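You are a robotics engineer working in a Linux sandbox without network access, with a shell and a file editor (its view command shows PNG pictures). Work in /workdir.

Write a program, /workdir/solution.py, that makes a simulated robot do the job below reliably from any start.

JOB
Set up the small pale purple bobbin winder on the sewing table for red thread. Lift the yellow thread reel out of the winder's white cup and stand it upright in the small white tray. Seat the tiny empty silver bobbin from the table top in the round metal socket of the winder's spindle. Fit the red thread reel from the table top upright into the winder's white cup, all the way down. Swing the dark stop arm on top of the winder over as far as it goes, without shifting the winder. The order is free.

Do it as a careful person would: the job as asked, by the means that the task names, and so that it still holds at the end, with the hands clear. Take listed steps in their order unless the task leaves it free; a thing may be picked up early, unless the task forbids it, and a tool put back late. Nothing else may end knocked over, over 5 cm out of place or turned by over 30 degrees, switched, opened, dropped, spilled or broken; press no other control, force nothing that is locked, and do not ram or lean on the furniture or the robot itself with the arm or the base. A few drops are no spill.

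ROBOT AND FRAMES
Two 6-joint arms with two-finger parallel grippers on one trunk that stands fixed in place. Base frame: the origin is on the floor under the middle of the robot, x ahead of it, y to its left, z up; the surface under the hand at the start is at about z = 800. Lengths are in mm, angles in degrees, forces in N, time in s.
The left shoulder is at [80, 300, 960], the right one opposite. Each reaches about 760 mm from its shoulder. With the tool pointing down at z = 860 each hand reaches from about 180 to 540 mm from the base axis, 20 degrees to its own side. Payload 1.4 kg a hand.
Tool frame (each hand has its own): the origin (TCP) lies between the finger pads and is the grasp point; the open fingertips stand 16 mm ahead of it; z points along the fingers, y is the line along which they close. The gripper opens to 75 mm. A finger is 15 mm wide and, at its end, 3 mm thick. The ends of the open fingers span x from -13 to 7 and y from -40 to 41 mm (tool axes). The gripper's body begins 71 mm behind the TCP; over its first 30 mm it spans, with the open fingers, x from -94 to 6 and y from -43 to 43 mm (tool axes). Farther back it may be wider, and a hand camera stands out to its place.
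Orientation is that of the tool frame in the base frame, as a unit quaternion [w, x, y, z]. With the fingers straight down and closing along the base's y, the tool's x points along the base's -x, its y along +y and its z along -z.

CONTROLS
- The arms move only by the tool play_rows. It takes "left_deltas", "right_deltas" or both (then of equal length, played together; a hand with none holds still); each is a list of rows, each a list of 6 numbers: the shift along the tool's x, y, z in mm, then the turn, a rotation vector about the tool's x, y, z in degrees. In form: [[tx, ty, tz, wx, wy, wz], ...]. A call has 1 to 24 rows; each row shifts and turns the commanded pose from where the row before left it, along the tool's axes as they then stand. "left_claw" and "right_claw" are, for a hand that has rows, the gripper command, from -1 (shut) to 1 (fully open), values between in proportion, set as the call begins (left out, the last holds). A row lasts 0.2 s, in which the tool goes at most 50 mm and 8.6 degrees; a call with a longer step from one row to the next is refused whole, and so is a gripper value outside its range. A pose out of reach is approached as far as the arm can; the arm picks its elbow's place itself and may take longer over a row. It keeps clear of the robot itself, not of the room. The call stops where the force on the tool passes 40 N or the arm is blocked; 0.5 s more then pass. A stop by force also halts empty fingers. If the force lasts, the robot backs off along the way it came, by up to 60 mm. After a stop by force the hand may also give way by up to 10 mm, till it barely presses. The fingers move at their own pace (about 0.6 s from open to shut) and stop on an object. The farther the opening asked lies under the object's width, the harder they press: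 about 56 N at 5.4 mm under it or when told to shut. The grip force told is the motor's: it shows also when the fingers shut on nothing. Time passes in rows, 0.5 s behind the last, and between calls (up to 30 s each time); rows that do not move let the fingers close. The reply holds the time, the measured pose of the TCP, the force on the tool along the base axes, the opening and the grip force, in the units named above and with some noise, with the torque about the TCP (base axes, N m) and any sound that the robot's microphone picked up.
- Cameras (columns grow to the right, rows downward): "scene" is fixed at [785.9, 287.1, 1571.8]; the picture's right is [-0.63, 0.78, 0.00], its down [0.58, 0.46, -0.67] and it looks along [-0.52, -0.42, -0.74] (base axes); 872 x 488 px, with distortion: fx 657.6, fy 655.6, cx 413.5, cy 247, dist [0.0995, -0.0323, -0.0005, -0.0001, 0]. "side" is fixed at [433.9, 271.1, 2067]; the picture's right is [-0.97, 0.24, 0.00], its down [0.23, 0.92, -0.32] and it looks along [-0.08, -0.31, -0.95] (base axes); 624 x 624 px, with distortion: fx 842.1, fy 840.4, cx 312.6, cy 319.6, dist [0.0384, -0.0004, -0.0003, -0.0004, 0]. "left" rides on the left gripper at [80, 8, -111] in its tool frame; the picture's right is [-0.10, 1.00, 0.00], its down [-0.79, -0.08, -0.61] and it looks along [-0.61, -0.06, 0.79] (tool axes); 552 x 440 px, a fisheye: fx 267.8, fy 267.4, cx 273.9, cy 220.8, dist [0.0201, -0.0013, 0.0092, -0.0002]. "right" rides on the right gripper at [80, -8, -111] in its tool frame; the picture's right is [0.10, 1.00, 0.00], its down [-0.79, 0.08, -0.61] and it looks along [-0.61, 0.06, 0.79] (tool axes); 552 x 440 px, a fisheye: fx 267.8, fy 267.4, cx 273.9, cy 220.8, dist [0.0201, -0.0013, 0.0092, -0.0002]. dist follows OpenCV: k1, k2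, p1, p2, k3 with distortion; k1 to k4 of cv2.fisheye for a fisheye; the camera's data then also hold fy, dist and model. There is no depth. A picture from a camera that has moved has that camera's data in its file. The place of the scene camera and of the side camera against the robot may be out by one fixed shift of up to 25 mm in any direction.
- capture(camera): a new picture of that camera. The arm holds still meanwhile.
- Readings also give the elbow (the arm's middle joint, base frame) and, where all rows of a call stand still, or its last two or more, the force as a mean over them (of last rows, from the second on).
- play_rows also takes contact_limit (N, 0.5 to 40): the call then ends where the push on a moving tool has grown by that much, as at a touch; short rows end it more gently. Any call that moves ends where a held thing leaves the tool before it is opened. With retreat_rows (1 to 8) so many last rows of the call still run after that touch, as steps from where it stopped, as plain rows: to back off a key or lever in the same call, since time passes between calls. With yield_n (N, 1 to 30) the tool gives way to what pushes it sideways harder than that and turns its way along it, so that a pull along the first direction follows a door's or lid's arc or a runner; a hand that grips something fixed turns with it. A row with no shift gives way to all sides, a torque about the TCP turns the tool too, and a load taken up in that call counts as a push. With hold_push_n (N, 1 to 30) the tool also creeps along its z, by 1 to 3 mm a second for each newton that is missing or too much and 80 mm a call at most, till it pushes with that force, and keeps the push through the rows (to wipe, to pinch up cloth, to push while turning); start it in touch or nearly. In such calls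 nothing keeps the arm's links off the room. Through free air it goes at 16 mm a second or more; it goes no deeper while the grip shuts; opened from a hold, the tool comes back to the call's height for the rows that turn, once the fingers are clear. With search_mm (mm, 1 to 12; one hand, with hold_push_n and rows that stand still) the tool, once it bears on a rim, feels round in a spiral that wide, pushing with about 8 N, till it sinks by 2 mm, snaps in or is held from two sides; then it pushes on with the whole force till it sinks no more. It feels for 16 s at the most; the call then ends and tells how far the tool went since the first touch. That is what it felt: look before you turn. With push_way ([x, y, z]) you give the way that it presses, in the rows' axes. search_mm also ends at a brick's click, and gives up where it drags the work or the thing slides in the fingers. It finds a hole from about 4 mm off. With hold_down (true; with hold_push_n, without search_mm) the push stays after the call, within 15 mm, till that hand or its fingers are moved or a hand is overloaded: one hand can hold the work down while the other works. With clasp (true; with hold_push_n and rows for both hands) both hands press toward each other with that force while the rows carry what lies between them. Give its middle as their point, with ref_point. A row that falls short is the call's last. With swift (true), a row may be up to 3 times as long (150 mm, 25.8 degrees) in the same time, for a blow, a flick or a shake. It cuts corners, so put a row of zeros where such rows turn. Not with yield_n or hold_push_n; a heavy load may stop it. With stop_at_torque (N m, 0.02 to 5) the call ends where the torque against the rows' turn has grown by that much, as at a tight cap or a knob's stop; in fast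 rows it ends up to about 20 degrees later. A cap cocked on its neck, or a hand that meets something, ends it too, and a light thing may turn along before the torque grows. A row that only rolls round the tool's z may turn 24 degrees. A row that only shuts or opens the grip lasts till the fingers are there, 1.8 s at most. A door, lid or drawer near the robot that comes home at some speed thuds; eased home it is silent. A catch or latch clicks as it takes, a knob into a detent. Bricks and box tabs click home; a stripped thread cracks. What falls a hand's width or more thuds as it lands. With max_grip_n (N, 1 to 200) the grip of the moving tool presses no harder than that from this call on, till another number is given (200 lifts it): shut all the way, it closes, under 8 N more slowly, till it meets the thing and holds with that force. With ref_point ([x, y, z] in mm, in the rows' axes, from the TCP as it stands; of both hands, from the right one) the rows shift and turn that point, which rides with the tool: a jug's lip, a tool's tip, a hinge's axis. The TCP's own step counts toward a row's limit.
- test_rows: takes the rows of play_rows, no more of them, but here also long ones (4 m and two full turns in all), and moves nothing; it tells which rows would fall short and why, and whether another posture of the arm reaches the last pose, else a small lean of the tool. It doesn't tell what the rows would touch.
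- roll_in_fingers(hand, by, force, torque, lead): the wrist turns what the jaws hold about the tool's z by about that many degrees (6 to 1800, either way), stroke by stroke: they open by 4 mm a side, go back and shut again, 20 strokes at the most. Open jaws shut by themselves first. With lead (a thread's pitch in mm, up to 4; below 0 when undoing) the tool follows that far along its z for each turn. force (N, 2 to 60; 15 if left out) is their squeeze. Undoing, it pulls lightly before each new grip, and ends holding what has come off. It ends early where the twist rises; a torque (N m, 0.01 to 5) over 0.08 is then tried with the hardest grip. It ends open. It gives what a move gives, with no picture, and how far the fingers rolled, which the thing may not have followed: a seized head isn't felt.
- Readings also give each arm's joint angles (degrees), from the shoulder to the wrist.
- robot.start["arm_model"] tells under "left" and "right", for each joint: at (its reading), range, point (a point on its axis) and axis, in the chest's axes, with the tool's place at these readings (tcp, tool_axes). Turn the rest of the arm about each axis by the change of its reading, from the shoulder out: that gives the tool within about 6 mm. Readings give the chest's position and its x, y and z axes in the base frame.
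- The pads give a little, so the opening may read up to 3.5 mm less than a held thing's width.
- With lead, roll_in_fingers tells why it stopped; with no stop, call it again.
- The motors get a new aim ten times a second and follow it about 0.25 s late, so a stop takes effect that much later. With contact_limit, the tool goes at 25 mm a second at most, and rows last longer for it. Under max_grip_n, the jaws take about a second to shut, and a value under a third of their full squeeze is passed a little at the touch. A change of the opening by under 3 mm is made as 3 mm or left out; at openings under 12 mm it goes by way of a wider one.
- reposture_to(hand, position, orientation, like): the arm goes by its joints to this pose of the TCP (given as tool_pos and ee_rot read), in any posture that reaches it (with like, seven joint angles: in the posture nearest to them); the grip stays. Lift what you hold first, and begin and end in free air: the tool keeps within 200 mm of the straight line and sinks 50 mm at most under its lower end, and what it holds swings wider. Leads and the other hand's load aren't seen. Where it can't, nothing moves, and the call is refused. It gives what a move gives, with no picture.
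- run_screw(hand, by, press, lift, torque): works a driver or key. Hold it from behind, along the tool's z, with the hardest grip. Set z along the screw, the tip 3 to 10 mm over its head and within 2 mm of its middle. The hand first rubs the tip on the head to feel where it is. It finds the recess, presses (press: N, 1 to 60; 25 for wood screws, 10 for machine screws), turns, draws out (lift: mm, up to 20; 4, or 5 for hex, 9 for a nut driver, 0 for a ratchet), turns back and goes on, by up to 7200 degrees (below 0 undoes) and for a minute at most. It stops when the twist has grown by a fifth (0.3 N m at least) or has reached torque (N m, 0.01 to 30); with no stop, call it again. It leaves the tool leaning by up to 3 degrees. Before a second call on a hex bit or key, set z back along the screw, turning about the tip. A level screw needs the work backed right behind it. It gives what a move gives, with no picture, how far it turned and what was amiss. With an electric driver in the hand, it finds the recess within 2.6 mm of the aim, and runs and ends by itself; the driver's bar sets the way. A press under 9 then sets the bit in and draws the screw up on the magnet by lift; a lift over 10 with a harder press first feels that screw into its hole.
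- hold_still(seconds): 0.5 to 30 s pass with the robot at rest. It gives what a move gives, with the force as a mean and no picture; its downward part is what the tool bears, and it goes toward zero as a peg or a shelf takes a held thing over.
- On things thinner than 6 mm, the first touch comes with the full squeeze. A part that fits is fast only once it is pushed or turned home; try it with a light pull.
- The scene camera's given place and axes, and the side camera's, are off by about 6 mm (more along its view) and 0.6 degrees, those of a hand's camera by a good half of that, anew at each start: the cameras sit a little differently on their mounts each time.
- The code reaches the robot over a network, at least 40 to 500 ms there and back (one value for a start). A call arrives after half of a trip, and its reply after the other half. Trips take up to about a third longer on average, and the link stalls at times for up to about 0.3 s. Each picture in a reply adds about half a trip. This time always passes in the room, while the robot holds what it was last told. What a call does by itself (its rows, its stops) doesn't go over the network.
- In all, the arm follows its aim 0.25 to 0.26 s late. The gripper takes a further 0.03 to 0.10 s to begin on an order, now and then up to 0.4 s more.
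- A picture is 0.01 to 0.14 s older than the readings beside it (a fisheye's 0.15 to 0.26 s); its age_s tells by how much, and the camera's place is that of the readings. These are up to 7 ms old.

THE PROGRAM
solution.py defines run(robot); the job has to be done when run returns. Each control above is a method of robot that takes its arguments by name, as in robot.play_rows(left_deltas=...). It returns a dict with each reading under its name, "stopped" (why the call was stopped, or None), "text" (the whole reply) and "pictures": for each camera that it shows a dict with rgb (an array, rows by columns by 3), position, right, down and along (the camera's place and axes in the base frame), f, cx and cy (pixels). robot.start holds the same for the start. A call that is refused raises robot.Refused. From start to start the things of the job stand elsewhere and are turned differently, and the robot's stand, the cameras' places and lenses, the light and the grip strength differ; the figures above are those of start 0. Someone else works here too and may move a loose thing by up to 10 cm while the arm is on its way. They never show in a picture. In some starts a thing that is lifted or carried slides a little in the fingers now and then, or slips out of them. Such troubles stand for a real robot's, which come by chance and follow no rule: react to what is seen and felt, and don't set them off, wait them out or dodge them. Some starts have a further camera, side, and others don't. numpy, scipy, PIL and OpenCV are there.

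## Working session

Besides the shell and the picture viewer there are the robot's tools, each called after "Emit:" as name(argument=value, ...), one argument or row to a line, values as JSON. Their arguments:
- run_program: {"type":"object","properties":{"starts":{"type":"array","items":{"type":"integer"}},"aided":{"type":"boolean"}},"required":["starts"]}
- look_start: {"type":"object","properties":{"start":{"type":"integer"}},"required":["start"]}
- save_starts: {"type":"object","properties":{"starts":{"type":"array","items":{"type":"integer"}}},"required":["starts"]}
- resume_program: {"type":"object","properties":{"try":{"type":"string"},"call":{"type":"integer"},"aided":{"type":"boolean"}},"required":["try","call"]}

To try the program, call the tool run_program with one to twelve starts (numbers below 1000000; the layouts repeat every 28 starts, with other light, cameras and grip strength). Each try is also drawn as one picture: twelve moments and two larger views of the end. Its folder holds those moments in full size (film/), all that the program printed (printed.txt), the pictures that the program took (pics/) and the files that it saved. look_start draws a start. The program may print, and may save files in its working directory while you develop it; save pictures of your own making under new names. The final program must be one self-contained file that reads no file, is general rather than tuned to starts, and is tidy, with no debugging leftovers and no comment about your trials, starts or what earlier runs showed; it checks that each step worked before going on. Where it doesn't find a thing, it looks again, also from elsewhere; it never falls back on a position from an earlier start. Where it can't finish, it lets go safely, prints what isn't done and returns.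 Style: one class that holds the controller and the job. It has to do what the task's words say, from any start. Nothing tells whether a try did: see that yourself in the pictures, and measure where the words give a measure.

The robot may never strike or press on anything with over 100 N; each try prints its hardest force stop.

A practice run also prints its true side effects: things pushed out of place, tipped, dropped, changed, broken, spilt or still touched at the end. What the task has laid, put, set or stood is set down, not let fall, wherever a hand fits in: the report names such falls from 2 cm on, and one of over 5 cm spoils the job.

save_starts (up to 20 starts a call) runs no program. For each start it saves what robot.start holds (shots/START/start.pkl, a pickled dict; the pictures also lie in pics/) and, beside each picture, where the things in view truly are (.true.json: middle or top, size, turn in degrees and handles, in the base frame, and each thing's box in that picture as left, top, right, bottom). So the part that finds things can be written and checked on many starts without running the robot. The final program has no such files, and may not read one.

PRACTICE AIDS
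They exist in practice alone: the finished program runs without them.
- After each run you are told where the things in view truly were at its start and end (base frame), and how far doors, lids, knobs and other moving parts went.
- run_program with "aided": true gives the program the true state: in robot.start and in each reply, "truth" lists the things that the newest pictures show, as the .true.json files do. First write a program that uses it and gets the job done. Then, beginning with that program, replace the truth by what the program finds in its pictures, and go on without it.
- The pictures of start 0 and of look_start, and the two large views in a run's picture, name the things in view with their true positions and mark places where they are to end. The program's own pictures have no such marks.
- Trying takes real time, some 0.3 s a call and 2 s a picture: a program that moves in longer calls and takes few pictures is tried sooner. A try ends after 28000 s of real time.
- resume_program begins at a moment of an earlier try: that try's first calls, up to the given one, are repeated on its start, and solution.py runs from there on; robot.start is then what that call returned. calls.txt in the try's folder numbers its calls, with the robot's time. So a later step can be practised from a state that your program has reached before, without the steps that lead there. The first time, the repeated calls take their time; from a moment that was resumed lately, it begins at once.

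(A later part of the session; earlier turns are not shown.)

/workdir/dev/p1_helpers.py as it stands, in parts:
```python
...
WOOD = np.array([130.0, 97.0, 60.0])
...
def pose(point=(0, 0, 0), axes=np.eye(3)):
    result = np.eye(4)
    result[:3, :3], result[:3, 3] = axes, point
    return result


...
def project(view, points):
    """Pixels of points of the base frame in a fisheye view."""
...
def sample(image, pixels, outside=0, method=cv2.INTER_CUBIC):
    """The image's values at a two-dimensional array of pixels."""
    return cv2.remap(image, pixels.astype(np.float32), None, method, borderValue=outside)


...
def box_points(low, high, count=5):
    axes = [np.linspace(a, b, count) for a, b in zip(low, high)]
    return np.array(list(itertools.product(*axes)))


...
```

```bash
cd /workdir; cat dev/base.py; cat dev/t1.py; cat dev/lay.py; cat dev/mont.py
```

```text
import pickle, numpy as np
from scipy.spatial.transform import Rotation as Rot
np.set_printoptions(precision=1,suppress=True,linewidth=200)
IDX=[0,1,3,4,5,6]
def rv(v): return Rot.from_rotvec(v).as_matrix()
def lg(R): return Rot.from_matrix(R).as_rotvec()
def tool(az,th):
    a,t=np.radians(az),np.radians(th)
    z=np.array([np.sin(t)*np.cos(a),np.sin(t)*np.sin(a),-np.cos(t)]); y=np.array([-np.sin(a),np.cos(a),0])
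    return np.stack([np.cross(y,z),y,z],1)
def pose(r,h):
    q=r[h+'_ee_rot']; return np.array(r[h+'_tool_pos'],float), Rot.from_quat([q[1],q[2],q[3],q[0]]).as_matrix()
def azi(p,h='right'): return np.degrees(np.arctan2(p[1]-(300 if h=='left' else -300),p[0]-60))
class Arm:
    def __init__(s,start,h):
        m=start['arm_model'][h]; c=np.array(start['chest position'])
        s.at=np.array(m['at'])[IDX]; s.rg=np.array(m['range'])[IDX]; s.pt=np.array(m['point'])[IDX]+c
        s.ax=np.array(m['axis'])[IDX]; s.ax/=np.linalg.norm(s.ax,axis=1)[:,None]
        s.tcp=np.array(m['tcp'])+c; s.R=Rot.from_matrix(np.array(m['tool_axes']).T).as_matrix()
    def fk(s,q,jac=False):
        R=np.eye(3); t=np.zeros(3); P=[];A=[]
        for i in range(6):
            P.append(R@s.pt[i]+t); A.append(R@s.ax[i])
            Ri=rv(s.ax[i]*np.radians(q[i]-s.at[i])); t=R@(s.pt[i]-Ri@s.pt[i])+t; R=R@Ri
        p=R@s.tcp+t
        if jac: return p,R@s.R,np.vstack([np.cross(A,p-np.array(P)).T,np.array(A).T])*np.pi/180
        return p,R@s.R
    def ik(s,p,R,q=None):
        q=s.at.copy() if q is None else np.array(q,float)
        for _ in range(60):
            P,Q,J=s.fk(q,True); e=np.r_[p-P,200*lg(R@Q.T)]; J=J*np.array([1,1,1,200,200,200])[:,None]
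            if np.linalg.norm(e)<1e-4: break
            d=np.linalg.solve(J.T@J+1e-3*np.eye(6),J.T@e); q=np.clip(q+d*min(1,15/np.abs(d).max()),s.rg[:,0],s.rg[:,1])
        assert np.linalg.norm(e)<0.01,(p,q,e)
        return q
class X:
    def __init__(s,robot):
        s.r=robot; s.last=robot.start; s.arm={h:Arm(robot.start,h) for h in('left','right')}
        s.q={h:s.arm[h].at.copy() for h in s.arm}; s.log=[]; s.moves=[]
    def path(s,h,qs,claw=None,quiet=False,**kw):
        A=s.arm[h]; rows=[]; p0,R0=A.fk(s.q[h]); q0=s.q[h]
        for q in qs:
            p,R=A.fk(q); rows.append([float(v) for v in np.r_[R0.T@(p-p0),np.degrees(lg(R0.T@R))]]); p0,R0=p,R
        while rows:
            a={h+'_deltas':rows[:24]}; rows=rows[24:]
            if claw is not None: a[h+'_claw']=claw
            s.last=s.r.play_rows(**a,**kw)
        s.q[h]=np.array(qs[-1]); P,Q=pose(s.last,h); qm=np.array(s.last[h+'_joint angles'])[IDX]
        s.moves.append(dict(h=h,q0=q0,qs=qs,r={k:v for k,v in s.last.items() if k not in('truth','pictures')}))
        if not quiet: print(h,'cmd',p0,'err',P-p0,'dq',qm-s.q[h],'F',s.last[h+'_force'],s.last[h+'_width'],s.last['stopped'] or '')
        return s.last
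    def goq(s,h,q,step=30,still=1,**kw):
        A=s.arm[h]; p0,R0=A.fk(s.q[h]); p,R=A.fk(q)
        n=int(max(1,np.ceil(np.linalg.norm(p-p0)/step),np.ceil(np.degrees(np.linalg.norm(lg(R0.T@R)))/6)))
        return s.path(h,[s.q[h]+(q-s.q[h])*(i+1)/n for i in range(n)]+[q]*still,**kw)
    def go(s,h,p,R,**kw): return s.goq(h,s.arm[h].ik(np.array(p,float),R,s.q[h]),**kw)
    def snap(s,*cams,tag=''):
        for c in cams:
            r=dict(s.r.capture(camera=c)); r['tag']=tag; r['q']=dict(s.q); r['last']={k:v for k,v in s.last.items() if k not in('truth','pictures')}; s.log.append(r)
    def save(s): pickle.dump(dict(log=s.log,moves=s.moves,start=dict(s.r.start)),open('log.pkl','wb'))
import pickle,sys
exec(open('/workdir/dev/p1_helpers.py').read())
from lay import label
np.set_printoptions(precision=2,suppress=True,linewidth=200)
A=pickle.load(open('A3.pkl','rb'))
def mk(c,eye,gain):
    rgb=c['rgb']*gain
    return dict(eye=eye,lens=np.r_[c['dist'][::-1],1],focal=np.array([c['f'],c['fy']]),centre=np.array([c['cx'],c['cy']]),rgb=rgb.astype(np.float32),light=((rgb/255)**1.8).astype(np.float32),hidden=np.zeros(rgb.shape[:2],np.uint8))
ims=[]
for v in A:
    if v['i'] not in (1,2,3,10): continue
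    c=v['c']; V=mk(c,pose(v['p'],v['R']),np.ones(3))
    r=v['l']['last']; q=r['right_ee_rot']; T=pose(r['right_tool_pos']-v['O'],Rotation.from_quat(q[1:]+q[:1]).as_matrix()); M=inverse(T)@pose(v['p0'],v['R0'])
    V0={**V,'eye':M}; o=lambda e:finger_outline(75)
    F=scan_outline(V0,o,np.eye(4),grid((np.eye(3)[0],8,1),(np.eye(3)[1],8,1),(UP,8,2)))
    F,s,n=fit_outline(V0,o,F,(5,5,5,.4,.4,.4),expected=np.eye(4)); M2=inverse(F)@M
    T2=V['eye']@inverse(M2)
    V=covered(V,[apply(T2,p) for p in gripper_solids(75)])
    W,s2,n2=fit_outline(V,winder_outline,np.eye(4),(10,10,10,3,3,3))
    print(v['run'],v['i'],step_between(M,M2),round(s,2),'W',step_between(np.eye(4),W),round(s2,2),n2)
    if v['i']==2 and v['run']!='005_start8':
        a=c['rgb'].copy(); a[V['hidden']>0,0]+=60; ims.append(a[...,::-1])
cv2.imwrite('m.png',np.hstack(ims))
import pickle, json, glob, numpy as np
def label(things):
    out={}
    for t in things:
        nm=t['name']
        if nm=='thread reel': nm='yellow' if t['foot_top_z'][0]>830 else 'red'
        if 'top' in t: nm+=' top'
        out.setdefault(nm,t)
    return out
def truth(n):
    th=[]
    for f in sorted(glob.glob(f'/workdir/shots/{n}/pics/*.true.json')):
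        th+=json.load(open(f))['things']
    return label(th)
if __name__=='__main__':
  for n in range(40):
    t=truth(n); s=pickle.load(open(f'/workdir/shots/{n}/start.pkl','rb'))
    g=lambda k,f='centre': (t[k][f] if k in t else None)
    print(n,'cup',g('winder reel cup top','top'),g('winder reel cup top','yaw'),'red',g('red'),'bob',g('empty bobbin'),'tray',g('bobbin tray top','top'),g('bobbin tray top','yaw'),'SM',g('sewing machine'), len(s['pictures']), np.round(s['right_tool_pos']), np.round(s['pictures']['scene']['position']), s['chest position'])
import pickle, cv2, numpy as np, sys
cam=sys.argv[1]; ns=list(map(int,sys.argv[3:])); cols=int(sys.argv[2])
ims=[]
for n in ns:
    s=pickle.load(open(f'/workdir/shots/{n}/start.pkl','rb'))
    im=s['pictures'][cam]['rgb'][...,::-1].copy()
    cv2.putText(im,str(n),(10,30),0,1,(0,255,255),2); ims.append(im)
h=max(i.shape[0] for i in ims); w=max(i.shape[1] for i in ims)
ims=[cv2.copyMakeBorder(i,0,h-i.shape[0],0,w-i.shape[1],0) for i in ims]
while len(ims)%cols: ims.append(np.zeros_like(ims[0]))
cv2.imwrite('/workdir/dev/m.png',np.vstack([np.hstack(ims[i:i+cols]) for i in range(0,len(ims),cols)]))
```

View /workdir/start0/pics/000_scene.png

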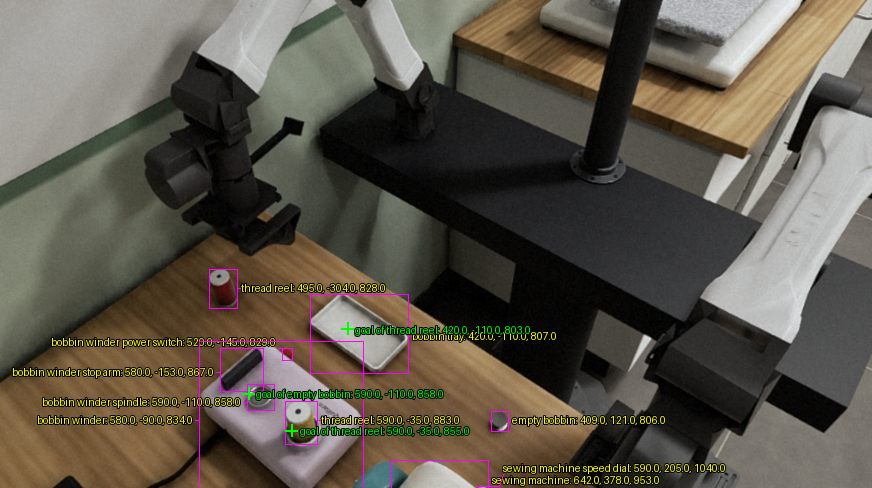

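```bash
cd /workdir/dev; python -c "
import pickle,numpy as np,cv2
L=pickle.load(open('../runs/005_start0/log.pkl','rb'))
print(L['start'].keys())
print(L['start']['arm_model']['right'])
ims=[]
for i,l in enumerate(L['log']):
    k=list(l['pictures'])[0]
    print(i,l['tag'],k,np.round(l['last']['right_tool_pos']))
    im=l['pictures'][k]['rgb'][...,::-1].copy(); cv2.putText(im,str(i)+l['tag'],(10,30),0,1,(0,255,255),2); ims.append(cv2.resize(im,None,fx=.6,fy=.6,interpolation=cv2.INTER_AREA))
while len(ims)%5: ims.append(0*ims[0])
cv2.imwrite('m.png',np.vstack([np.hstack(ims[i:i+5]) for i in range(0,len(ims),5)]))
print({k:v for k,v in L['log'][0]['pictures']['right'].items() if k!='rgb'})
import json; print(json.dumps(L['log'][0]['truth'])[:2500])
"
```

```text
dict_keys(['stopped', 'text', 't', 'left_tool_pos', 'left_ee_rot', 'left_force', 'left_torque', 'left_width', 'left_grip_force', 'left_joint angles', 'left_elbow', 'right_tool_pos', 'right_ee_rot', 'right_force', 'right_torque', 'right_width', 'right_grip_force', 'right_joint angles', 'right_elbow', 'chest position', 'chest axes', 'truth', 'pictures', 'arm_model'])
{'at': [0.14, 26.78, 0.0, 93.27, 59.91, 89.64, -0.13], 'range': [[-148.0, 173.0], [-88.0, 118.0], [0.0, 0.0], [2.0, 175.0], [-88.0, 88.0], [2.0, 178.0], [-118.0, 118.0]], 'point': [[60.0, -300.0, -40.9], [80.0, -299.9, 0.0], [80.0, -299.9, 0.0], [198.9, -299.6, 235.7], [441.1, -299.0, 165.0], [480.6, -299.0, 91.0], [441.1, -298.8, 55.7]], 'axis': [[0.0, 0.0, 1.0], [-0.0025, 1.0, 0.0], [0.0, 0.0, 0.0], [-0.0025, 1.0, 0.0], [-0.0025, 1.0, 0.0], [-1.0, -0.0025, -0.0007], [0.0007, 0.0063, -1.0]], 'slides': [False, False, False, False, False, False, False], 'tcp': [397.2, -298.2, -75.4], 'tool_axes': [[-1.0, -0.0048, -0.0007], [-0.0048, 1.0, 0.0063], [0.0007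, 0.0063, -1.0]]}
0  right [ 397. -298.  976.]
1  right [ 419. -202. 1000.]
2  right [ 439. -120. 1003.]
3  right [ 400.  -20. 1005.]
4 w right [ 471. -140.  954.]
5 w right [ 518. -129.  933.]
6 w right [ 538. -129.  893.]
7 w right [ 559. -120.  894.]
8 w right [ 588. -110.  905.]
9 w right [ 591. -109.  895.]
10 w right [ 588. -109.  940.]
11 w right [ 591. -111.  954.]
12 w right [ 569. -150.  921.]
13 w right [541. -60. 942.]
14 w right [542. -59. 908.]
15 w right [561. -42. 952.]
16 w right [ 580. -110.  912.]
17 claw right [ 579. -111.  912.]
18 claw right [ 579. -111.  912.]
19 claw right [ 579. -111.  912.]
20 claw right [ 579. -111.  912.]
21 small right [ 579. -110.  912.]
22 small right [ 579. -110.  904.]
23 small right [ 579. -110.  907.]
24 small right [ 573. -113.  900.]
25 small right [ 578. -111.  909.]
26 small right [ 570. -114.  906.]
27 small right [ 579. -110.  910.]
28 small right [573. -94. 910.]
29 small right [ 580. -109.  911.]
30 small right [ 582. -116.  911.]
31 small right [ 580. -111.  912.]
32 small right [ 579. -108.  912.]
33 small right [ 579. -110.  912.]
34 b right [382.  86. 955.]
35 b right [398. 105. 881.]
36 b right [408. 119. 844.]
37 b right [384.  89. 946.]
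38 t right [ 420. -109.  949.]
39 t right [ 421. -110.  867.]
40 t right [ 421. -110.  968.]
41 r right [ 493. -305.  956.]
42 r right [ 496. -303.  893.]
43 r right [ 494. -304.  952.]
44  left [ 494. -304.  952.]
45  left [ 494. -304.  953.]
46  left [ 494. -304.  953.]
{'position': array([ 299.2, -306.3, 1072.2]), 'right': array([-0.1043,  0.9944, -0.0154]), 'down': array([0.6788, 0.0825, 0.7296]), 'along': array([ 0.7269,  0.0656, -0.6836]), 'f': 267.8, 'cx': 273.9, 'cy': 220.8, 'fy': 267.4, 'dist': array([ 0.0201, -0.0013,  0.0092, -0.0002]), 'model': 'fisheye', 'age_s': 0.201}
[{"name": "thread reel", "centre": [590.0, -35.0, 883.0], "size": [27.0, 27.0, 56.0], "yaw": 90.0, "tilt": 0, "foot_top_z": [855.0, 911.0]}, {"name": "bobbin tray", "top": [420.0, -110.0, 803.0], "size": [114.0, 54.0], "yaw": 90.0}, {"name": "empty bobbin", "centre": [409.0, 121.0, 806.0], "size": [21.0, 20.0, 12.0], "yaw": 16.0, "tilt": 0, "foot_top_z": [800.0, 811.0]}, {"name": "winder spindle", "top": [590.0, -110.0, 858.0], "size": [24.0, 24.0], "yaw": -90.0}, {"name": "thread reel", "centre": [495.0, -304.0, 828.0], "size": [27.0, 27.0, 56.0], "yaw": -20.0, "tilt": 0, "foot_top_z": [800.0, 856.0]}, {"name": "winder reel cup", "top": [590.0, -35.0, 855.0], "size": [34.0, 34.0], "yaw": -90.0}, {"name": "bobbin winder stop arm", "centre": [580.0, -153.0, 867.0], "handles": [[560.0, -153.0, 870.0]], "moves": "turns", "axis": [0.0, 0.0, -1.0], "pivot": [608.0, -153.0, 860.0], "now": 0.0, "shut_open": [0.0, 25.0]}, {"name": "sewing machine power switch", "centre": [535.0, 190.0, 832.0], "handles": [[531.0, 190.0, 832.0]], "moves": "turns", "axis": [0.0, 1.0, 0.0], "pivot": [538.0, 190.0, 833.0], "now": -0.0, "shut_open": [0.0, 24.0]}, {"name": "wound bobbin", "centre": [575.0, 350.0, 866.0], "size":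 [21.0, 20.0, 12.0], "yaw": 90.0, "tilt": 0, "foot_top_z": [860.0, 871.0]}, {"name": "sewing machine stitch dial", "centre": [590.0, 210.0, 940.0], "handles": [[588.0, 210.0, 940.0]], "moves": "turns", "axis": [1.0, 0.0, 0.0], "pivot": [600.0, 210.0, 940.0], "now": -60.0, "shut_open": [-60.0, 60.0]}, {"name": "bobbin winder power switch", "centre": [520.0, -145.0, 829.0], "handles": [[516.0, -145.0, 829.0]], "moves": "turns", "axis": [0.0, 1.0, 0.0], "pivot": [523.0, -145.0, 830.0], "now": -0.0, "shut_open": [0.0, 24.0]}, {"name": "bobbin tray", "centre": [420.0, -110.0, 807.0], "size": [130.0, 70.0, 14.0], "yaw": 90.0, "tilt": 0, "foot_top_z": [800.0, 814.0]}, {"name": "sewing machine", "centre": [642.0, 378.0, 953.0], "size": [464.0, 204.0, 306.0], "yaw": -90.0, "tilt": 0, "foot_top_z": [800.0, 1106.0]}, {"name": "sewing machine speed dial", "centre": [590.0, 205.0, 1040.0], "handles": [[589.0, 205.0, 1040.0]], "moves": "turns", "axis": [1.0, 0.0, 0.0], "pivot": [598.0, 205.0, 1040.0], "now": -60.0, "shut_open": [-60.0, 60.0]}, {"name": "sewing machine start key", "centre": [598.0, 480.0, 975.0], "handles": [[595.0, 480.0, 975.0]], "moves": "slides", "axis": [1.0, 0.0, 0.0], "now": -0.0, "shut_open": [0.0, 3.0]}, {"name": "bobbin winder spindle", "centre": [590
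```

View /workdir/dev/m.png

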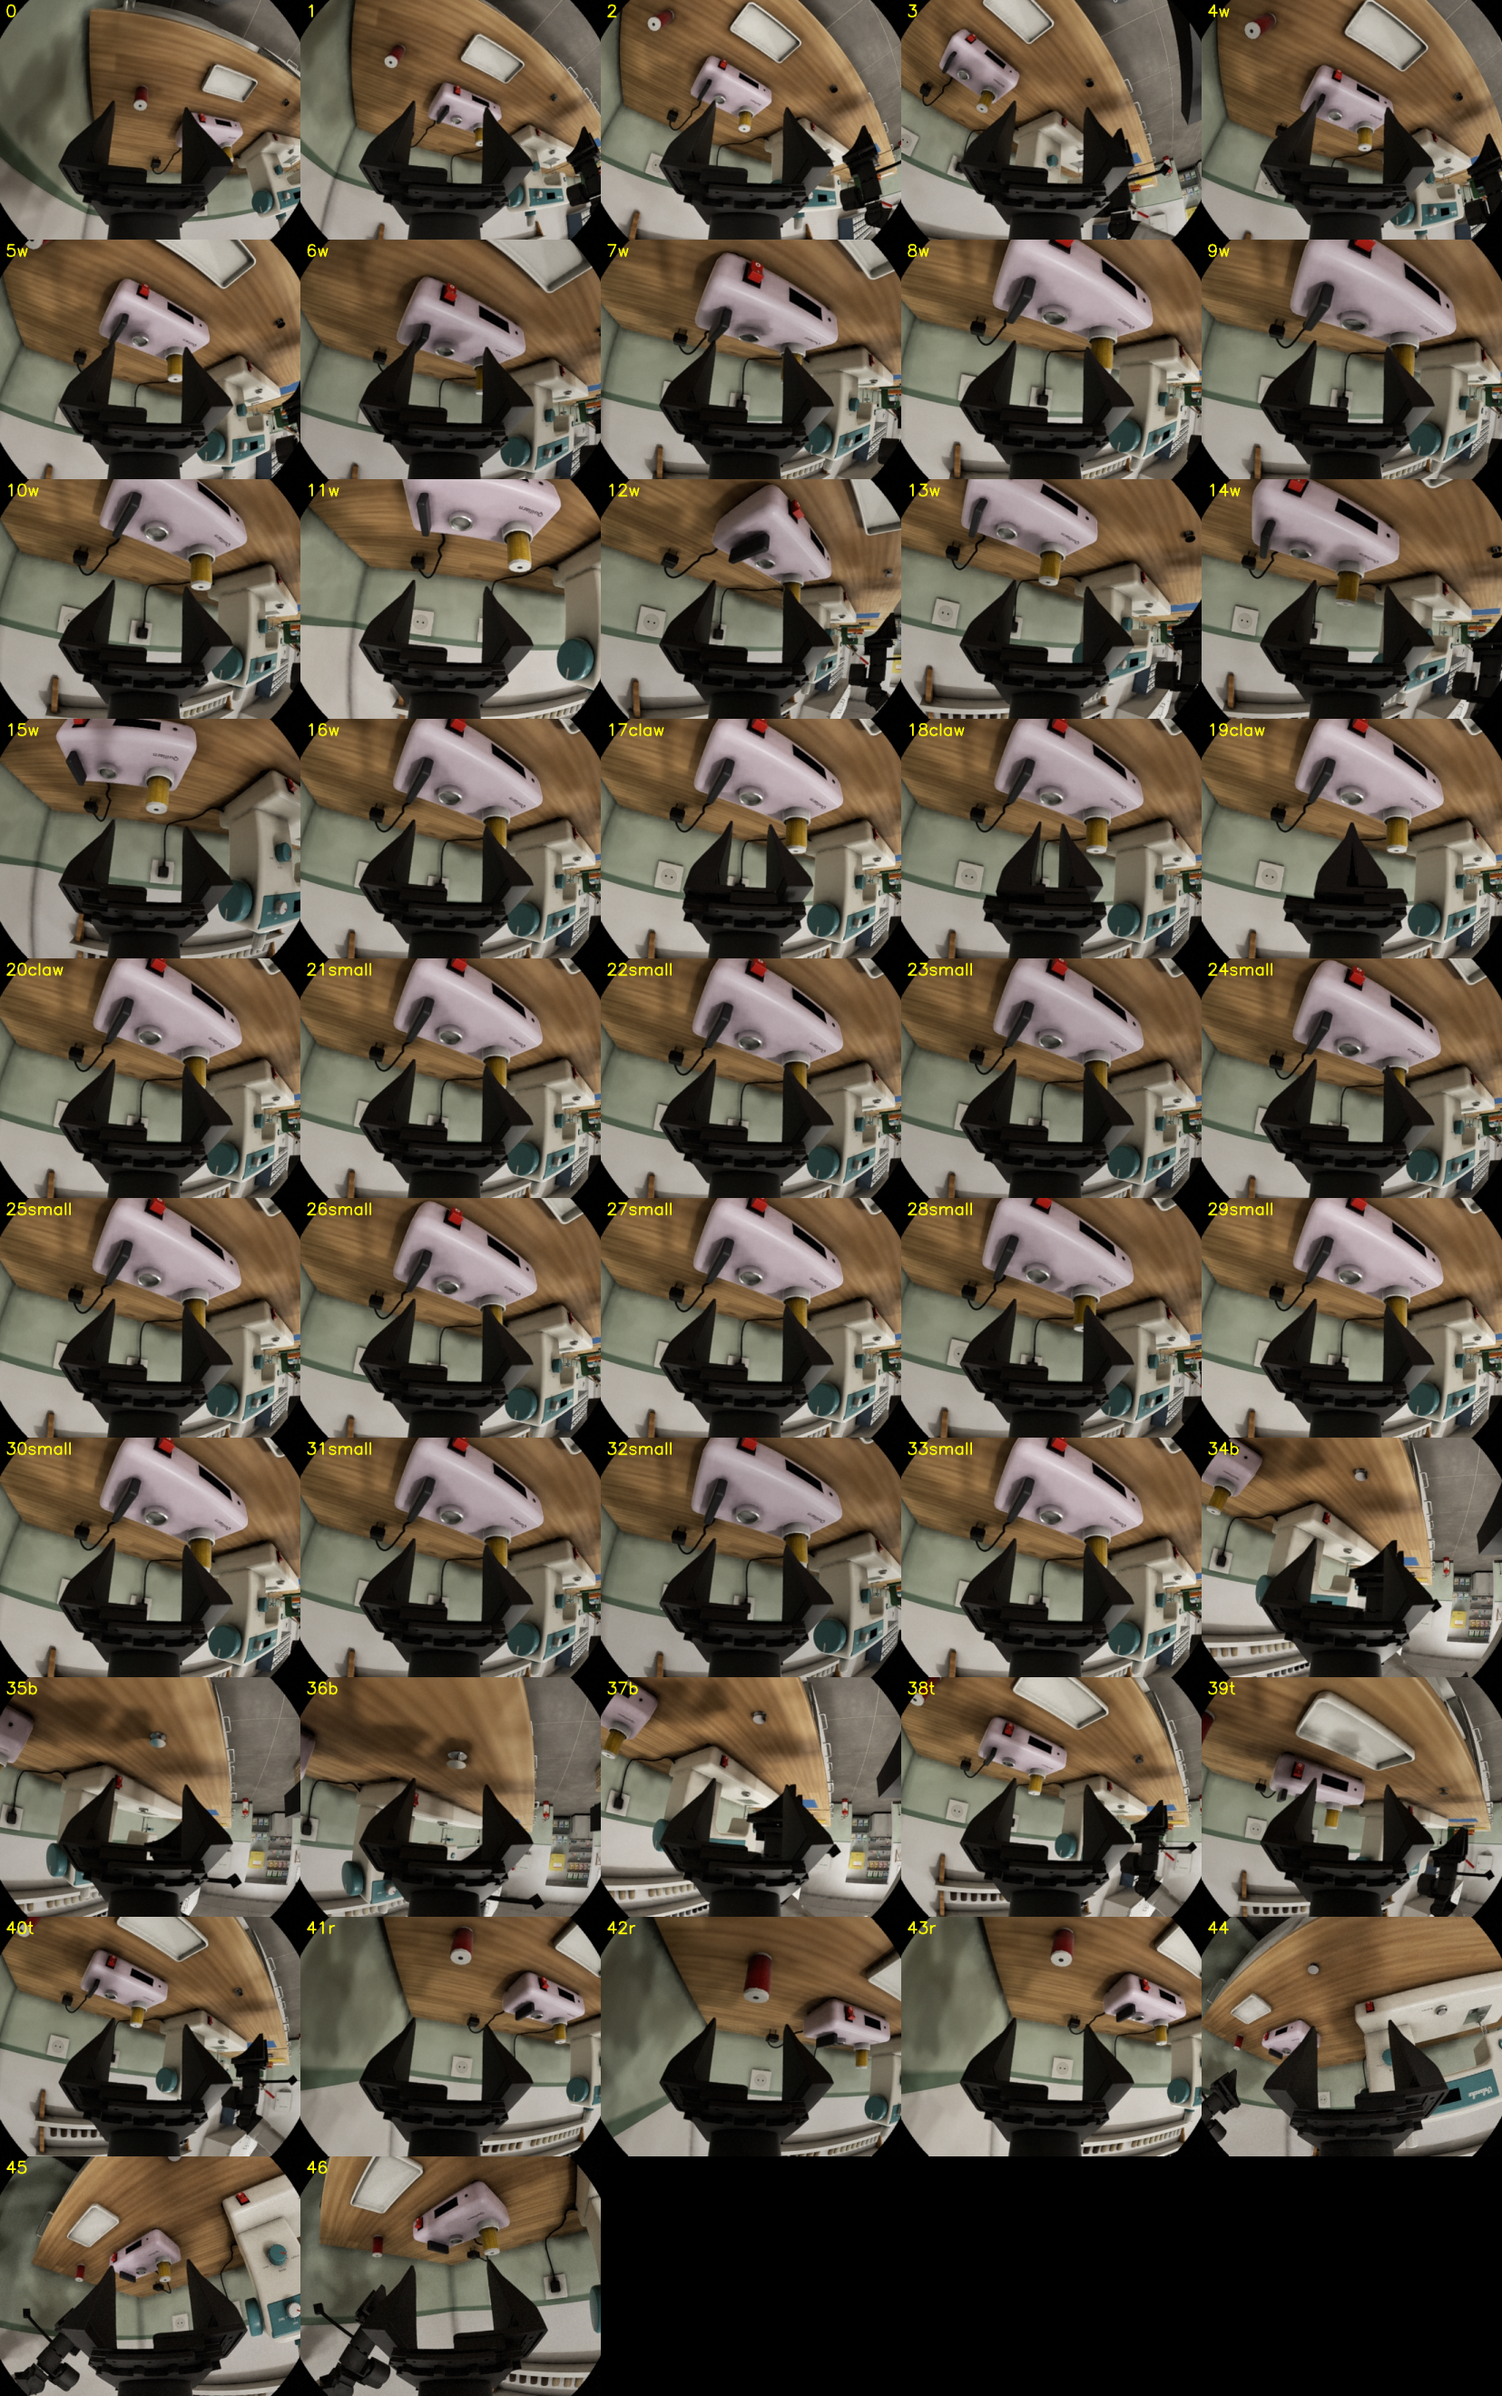

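```bash
cd /workdir/dev; cat > t2.py <<'EOF'
import pickle,sys
exec(open('/workdir/dev/p1_helpers.py').read())
np.set_printoptions(precision=3,suppress=True,linewidth=200)
L=pickle.load(open('../runs/005_start0/log.pkl','rb'))
print({k:v for k,v in L['log'][5]['last'].items() if k.startswith('right')})
ims=[]
for run in (0,5,8):
  L=pickle.load(open(f'../runs/005_start{run}/log.pkl','rb'))
  row=[]
  for i in (36,42,39,14):
    l=L['log'][i]; im=l['pictures']['right']['rgb']
    c={36:(285,150),42:(290,110),39:(280,100),14:(270,170)}[i]; h=60 if i!=39 else 120
    x0=max(0,c[0]-h); y0=max(0,c[1]-h)
    row.append(cv2.resize(im[y0:y0+2*h,x0:x0+2*h,::-1],(400,400),interpolation=cv2.INTER_CUBIC))
  ims.append(np.hstack(row))
cv2.imwrite('m.png',np.vstack(ims))
EOF
python t2.py; python lay.py | cut -c1-170 | head -28
```

```text
{'right_tool_pos': [518.1, -129.2, 933.1], 'right_ee_rot': [0.186, -0.173, 0.967, 0.033], 'right_force': [-5.0, -1.4, -1.0], 'right_mean force': [-5.28, -1.44, -1.31], 'right_torque': [0.02, 0.03, -0.02], 'right_width': 75.0, 'right_grip_force': 0.1, 'right_joint angles': [20.5, 39.6, 0.0, 62.0, 56.6, 90.0, 0.1], 'right_elbow': [236.8, -234.1, 1163.1], "right joints allow a turn about the tool's z of": [120.0, -120.0]}
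0 cup [590.0, -35.0, 855.0] -90.0 red [495.0, -304.0, 828.0] bob [409.0, 121.0, 806.0] tray [420.0, -110.0, 803.0] 90.0 SM [642.0, 378.0, 953.0] 4 [ 397. -298.  884.] [ 7
1 cup [590.0, -35.0, 855.0] -90.0 red [580.0, -342.0, 828.0] bob [562.0, 32.0, 806.0] tray [420.0, -110.0, 803.0] 90.0 SM [642.0, 378.0, 953.0] 4 [ 398. -299.  885.] [ 46
2 cup [590.0, -35.0, 855.0] -90.0 red [397.0, -291.0, 828.0] bob [341.0, -16.0, 806.0] tray [420.0, -110.0, 803.0] 90.0 SM [642.0, 378.0, 953.0] 4 [ 396. -300.  884.] [ 4
3 cup [590.0, -35.0, 855.0] -90.0 red [345.0, -313.0, 828.0] bob [503.0, 145.0, 806.0] tray [420.0, -110.0, 803.0] 90.0 SM [642.0, 378.0, 953.0] 4 [ 398. -303.  884.] [ 7
4 cup [590.0, -85.0, 855.0] -90.0 red [516.0, -437.0, 828.0] bob [347.0, 55.0, 806.0] tray [420.0, -160.0, 803.0] 90.0 SM [642.0, 328.0, 953.0] 4 [ 398. -298.  884.] [ 73
5 cup [540.0, -35.0, 855.0] -90.0 red [392.0, -244.0, 828.0] bob [440.0, -57.0, 806.0] tray [370.0, -110.0, 803.0] 90.0 SM [592.0, 378.0, 953.0] 4 [ 397. -300.  884.] [ 3
6 cup [590.0, -35.0, 855.0] -90.0 red [460.0, -359.0, 828.0] bob [430.0, 131.0, 806.0] tray [420.0, -110.0, 803.0] 90.0 SM [642.0, 378.0, 953.0] 4 [ 398. -303.  885.] [ 7
7 cup [540.0, -35.0, 855.0] -90.0 red [530.0, -304.0, 828.0] bob [444.0, 135.0, 806.0] tray [370.0, -110.0, 803.0] 90.0 SM [592.0, 378.0, 953.0] 4 [ 399. -299.  885.] [ 2
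8 cup [590.0, -85.0, 855.0] -90.0 red [609.0, -293.0, 828.0] bob [434.0, 74.0, 806.0] tray [420.0, -160.0, 803.0] 90.0 SM [642.0, 328.0, 953.0] 4 [ 397. -303.  885.] [ 49
9 cup [540.0, -35.0, 855.0] -90.0 red [517.0, -262.0, 828.0] bob [331.0, 42.0, 806.0] tray [370.0, -110.0, 803.0] 90.0 SM [592.0, 378.0, 953.0] 4 [ 399. -299.  885.] [ 75
10 cup [590.0, -35.0, 855.0] -90.0 red [419.0, -253.0, 828.0] bob [421.0, 129.0, 806.0] tray [420.0, -110.0, 803.0] 90.0 SM [642.0, 378.0, 953.0] 4 [ 398. -303.  884.] [ 
11 cup [590.0, -35.0, 855.0] -90.0 red [342.0, -272.0, 828.0] bob [472.0, 76.0, 806.0] tray [420.0, -110.0, 803.0] 90.0 SM [642.0, 378.0, 953.0] 4 [ 400. -300.  885.] [ 5
12 cup [540.0, -35.0, 855.0] -90.0 red [548.0, -214.0, 828.0] bob [344.0, 24.0, 806.0] tray [370.0, -110.0, 803.0] 90.0 SM [592.0, 378.0, 953.0] 4 [ 397. -300.  884.] [ 7
13 cup [540.0, -35.0, 855.0] -90.0 red [424.0, -243.0, 828.0] bob [363.0, 90.0, 806.0] tray [370.0, -110.0, 803.0] 90.0 SM [592.0, 378.0, 953.0] 4 [ 397. -303.  884.] [ 3
14 cup [540.0, -35.0, 855.0] -90.0 red [310.0, -249.0, 828.0] bob [336.0, 26.0, 806.0] tray [370.0, -110.0, 803.0] 90.0 SM [592.0, 378.0, 953.0] 4 [ 396. -298.  884.] [ 2
15 cup [590.0, -35.0, 855.0] -90.0 red [345.0, -279.0, 828.0] bob [391.0, 82.0, 806.0] tray [420.0, -110.0, 803.0] 90.0 SM [642.0, 378.0, 953.0] 4 [ 397. -303.  884.] [ 6
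16 cup [590.0, -35.0, 855.0] -90.0 red [539.0, -334.0, 828.0] bob [503.0, 152.0, 806.0] tray [420.0, -110.0, 803.0] 90.0 SM [642.0, 378.0, 953.0] 4 [ 394. -303.  884.] [ 
17 cup [540.0, -35.0, 855.0] -90.0 red [535.0, -330.0, 828.0] bob [401.0, 93.0, 806.0] tray [370.0, -110.0, 803.0] 90.0 SM [592.0, 378.0, 953.0] 4 [ 396. -300.  884.] [ 7
18 cup [590.0, -35.0, 855.0] -90.0 red [457.0, -339.0, 828.0] bob [427.0, 166.0, 806.0] tray [420.0, -110.0, 803.0] 90.0 SM [642.0, 378.0, 953.0] 4 [ 398. -300.  884.] [-
19 cup [540.0, -35.0, 855.0] -90.0 red [463.0, -397.0, 828.0] bob [385.0, 62.0, 806.0] tray [370.0, -110.0, 803.0] 90.0 SM [592.0, 378.0, 953.0] 4 [ 398. -298.  885.] [ 6
20 cup [590.0, -35.0, 855.0] -90.0 red [591.0, -279.0, 828.0] bob [412.0, 12.0, 806.0] tray [420.0, -110.0, 803.0] 90.0 SM [642.0, 378.0, 953.0] 4 [ 398. -303.  884.] [ 5
21 cup [590.0, -85.0, 855.0] -90.0 red [439.0, -306.0, 828.0] bob [448.0, 23.0, 806.0] tray [420.0, -160.0, 803.0] 90.0 SM [642.0, 328.0, 953.0] 4 [ 397. -298.  884.] [ 3
22 cup [590.0, -35.0, 855.0] -90.0 red [540.0, -297.0, 828.0] bob [536.0, 90.0, 806.0] tray [420.0, -110.0, 803.0] 90.0 SM [642.0, 378.0, 953.0] 4 [ 394. -303.  884.] [ 5
23 cup [590.0, -85.0, 855.0] -90.0 red [367.0, -260.0, 828.0] bob [474.0, -57.0, 806.0] tray [420.0, -160.0, 803.0] 90.0 SM [642.0, 328.0, 953.0] 4 [ 400. -300.  885.] [ 
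24 cup [590.0, -85.0, 855.0] -90.0 red [494.0, -298.0, 828.0] bob [401.0, 1.0, 806.0] tray [420.0, -160.0, 803.0] 90.0 SM [642.0, 328.0, 953.0] 4 [ 398. -298.  885.] [ 78
25 cup [590.0, -35.0, 855.0] -90.0 red [521.0, -369.0, 828.0] bob [501.0, 119.0, 806.0] tray [420.0, -110.0, 803.0] 90.0 SM [642.0, 378.0, 953.0] 4 [ 398. -299.  885.] [ 
26 cup [590.0, -35.0, 855.0] -90.0 red [390.0, -297.0, 828.0] bob [460.0, 63.0, 806.0] tray [420.0, -110.0, 803.0] 90.0 SM [642.0, 378.0, 953.0] 4 [ 398. -300.  885.] [ 2
27 cup [590.0, -35.0, 855.0] -90.0 red [512.0, -254.0, 828.0] bob [547.0, 45.0, 806.0] tray [420.0, -110.0, 803.0] 90.0 SM [642.0, 378.0, 953.0] 4 [ 398. -299.  885.] [ 4
```

View /workdir/dev/m.png

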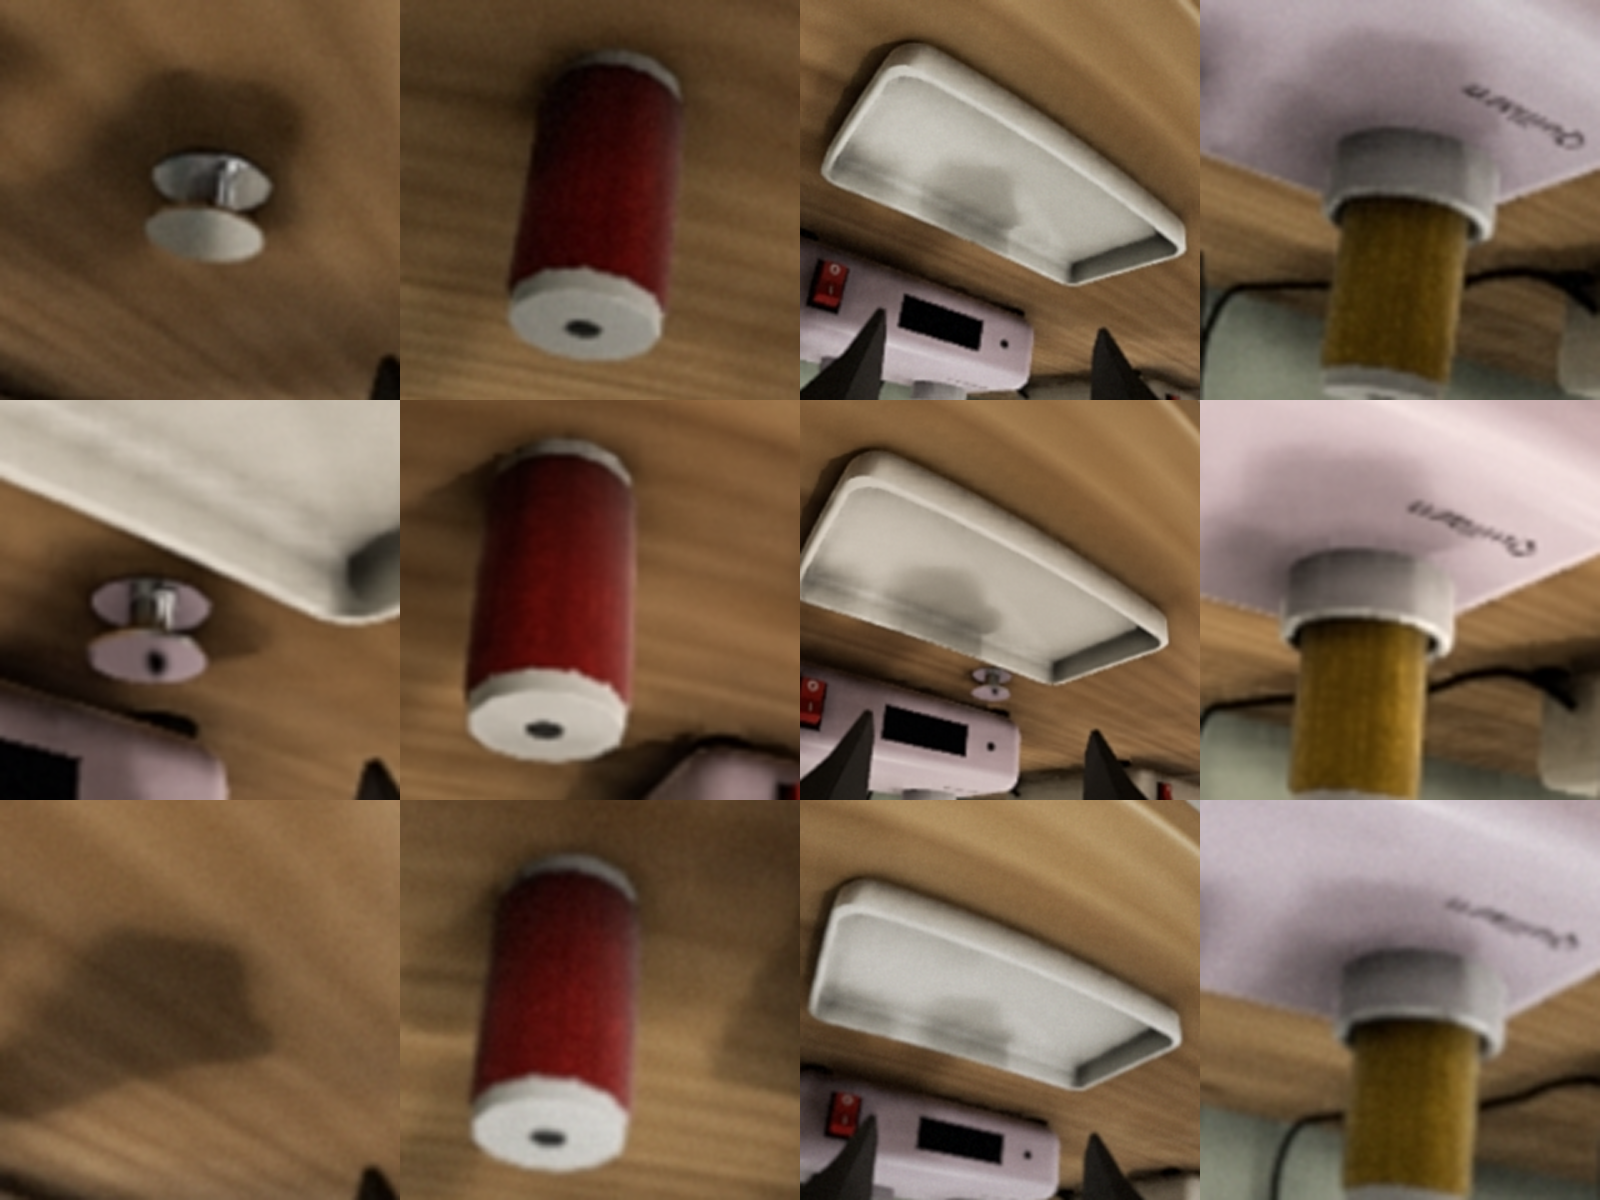

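```bash
cd /workdir/dev; cat > t3.py <<'EOF'
# colour statistics of things after wood balance, on start pictures
import pickle,sys,json,glob
exec(open('/workdir/dev/p1_helpers.py').read())
from lay import label,truth
np.set_printoptions(precision=2,suppress=True,linewidth=200)
def mk(c,eye,gain):
    rgb=c['rgb']*gain
    return dict(eye=eye,lens=np.r_[c['dist'][::-1],1],focal=np.array([c['f'],c['fy']]),centre=np.array([c['cx'],c['cy']]),rgb=rgb.astype(np.float32),light=((rgb/255)**1.8).astype(np.float32),hidden=np.zeros(rgb.shape[:2],np.uint8))
ims=[]
for n in range(40):
    s=pickle.load(open(f'/workdir/shots/{n}/start.pkl','rb'))
    out=[]
    for h,sg in(('right',-1),('left',1)):
        c=s['pictures'][h]; eye=pose(c['position'],np.c_[c['right'],c['down'],c['along']])
        V=mk(c,eye,np.ones(3))
        P=box_points((330,sg*300-90,800),(460,sg*300+90,800),12)
        px=project(V,P)[None]
        col=np.median(sample(V['rgb'],px)[0],0); out.append(col)
        if h=='right' and n<12: ims.append(cv2.resize(np.clip(c['rgb']*WOOD/col,0,255).astype(np.uint8)[...,::-1],None,fx=.7,fy=.7,interpolation=cv2.INTER_AREA))
    if n%2==0: print(n,out[0],np.log(out[0]/out[0][1]),out[1],np.log(out[1]/out[1][1]))
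cv2.imwrite('m.png',np.vstack([np.hstack(ims[i:i+4]) for i in range(0,12,4)]))
EOF
python t3.py
```

```text
0 [103.39  77.12  46.2 ] [ 0.29  0.   -0.51] [131.09  96.91  61.57] [ 0.3   0.   -0.45]
2 [134.36 100.32  64.58] [ 0.29  0.   -0.44] [192.45 143.85  91.74] [ 0.29  0.   -0.45]
4 [106.86  86.2   55.87] [ 0.21  0.   -0.43] [167.66 124.95  80.18] [ 0.29  0.   -0.44]
6 [117.5   78.51  46.3 ] [ 0.4   0.   -0.53] [176.26 130.57  86.67] [ 0.3   0.   -0.41]
8 [112.69  85.71  54.01] [ 0.27  0.   -0.46] [161.86 122.98  77.81] [ 0.27  0.   -0.46]
10 [118.14  86.85  55.31] [ 0.31  0.   -0.45] [132.67 101.87  68.09] [ 0.26  0.   -0.4 ]
12 [95.34 71.24 42.95] [ 0.29  0.   -0.51] [161.55 117.07  72.86] [ 0.32  0.   -0.47]
14 [117.76  89.85  56.25] [ 0.27  0.   -0.47] [141.3  104.83  67.31] [ 0.3   0.   -0.44]
16 [107.08  78.18  47.18] [ 0.31  0.   -0.51] [145.52 109.98  69.59] [ 0.28  0.   -0.46]
18 [124.67  93.07  59.24] [ 0.29  0.   -0.45] [183.26 137.47  87.85] [ 0.29  0.   -0.45]
20 [92.47 70.89 44.36] [ 0.27  0.   -0.47] [176.24 134.95  88.43] [ 0.27  0.   -0.42]
22 [119.93  84.85  52.85] [ 0.35  0.   -0.47] [147.44 111.93  70.93] [ 0.28  0.   -0.46]
24 [101.2   78.7   50.04] [ 0.25  0.   -0.45] [151.69 116.16  77.23] [ 0.27  0.   -0.41]
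26 [117.7   84.91  53.  ] [ 0.33  0.   -0.47] [149.7  121.44  80.3 ] [ 0.21  0.   -0.41]
28 [111.2   83.61  52.58] [ 0.29  0.   -0.46] [137.07 106.13  67.61] [ 0.26  0.   -0.45]
30 [101.1   76.2   48.42] [ 0.28  0.   -0.45] [184.32 136.82  88.42] [ 0.3   0.   -0.44]
32 [130.27  92.83  56.3 ] [ 0.34  0.   -0.5 ] [149.8  114.21  74.13] [ 0.27  0.   -0.43]
34 [111.76  84.67  54.11] [ 0.28  0.   -0.45] [145.58 109.79  69.81] [ 0.28  0.   -0.45]
36 [112.99  81.36  50.14] [ 0.33  0.   -0.48] [135.59 102.5   67.92] [ 0.28  0.   -0.41]
38 [96.93 72.08 46.84] [ 0.3   0.   -0.43] [179.46 138.31  89.89] [ 0.26  0.   -0.43]
```

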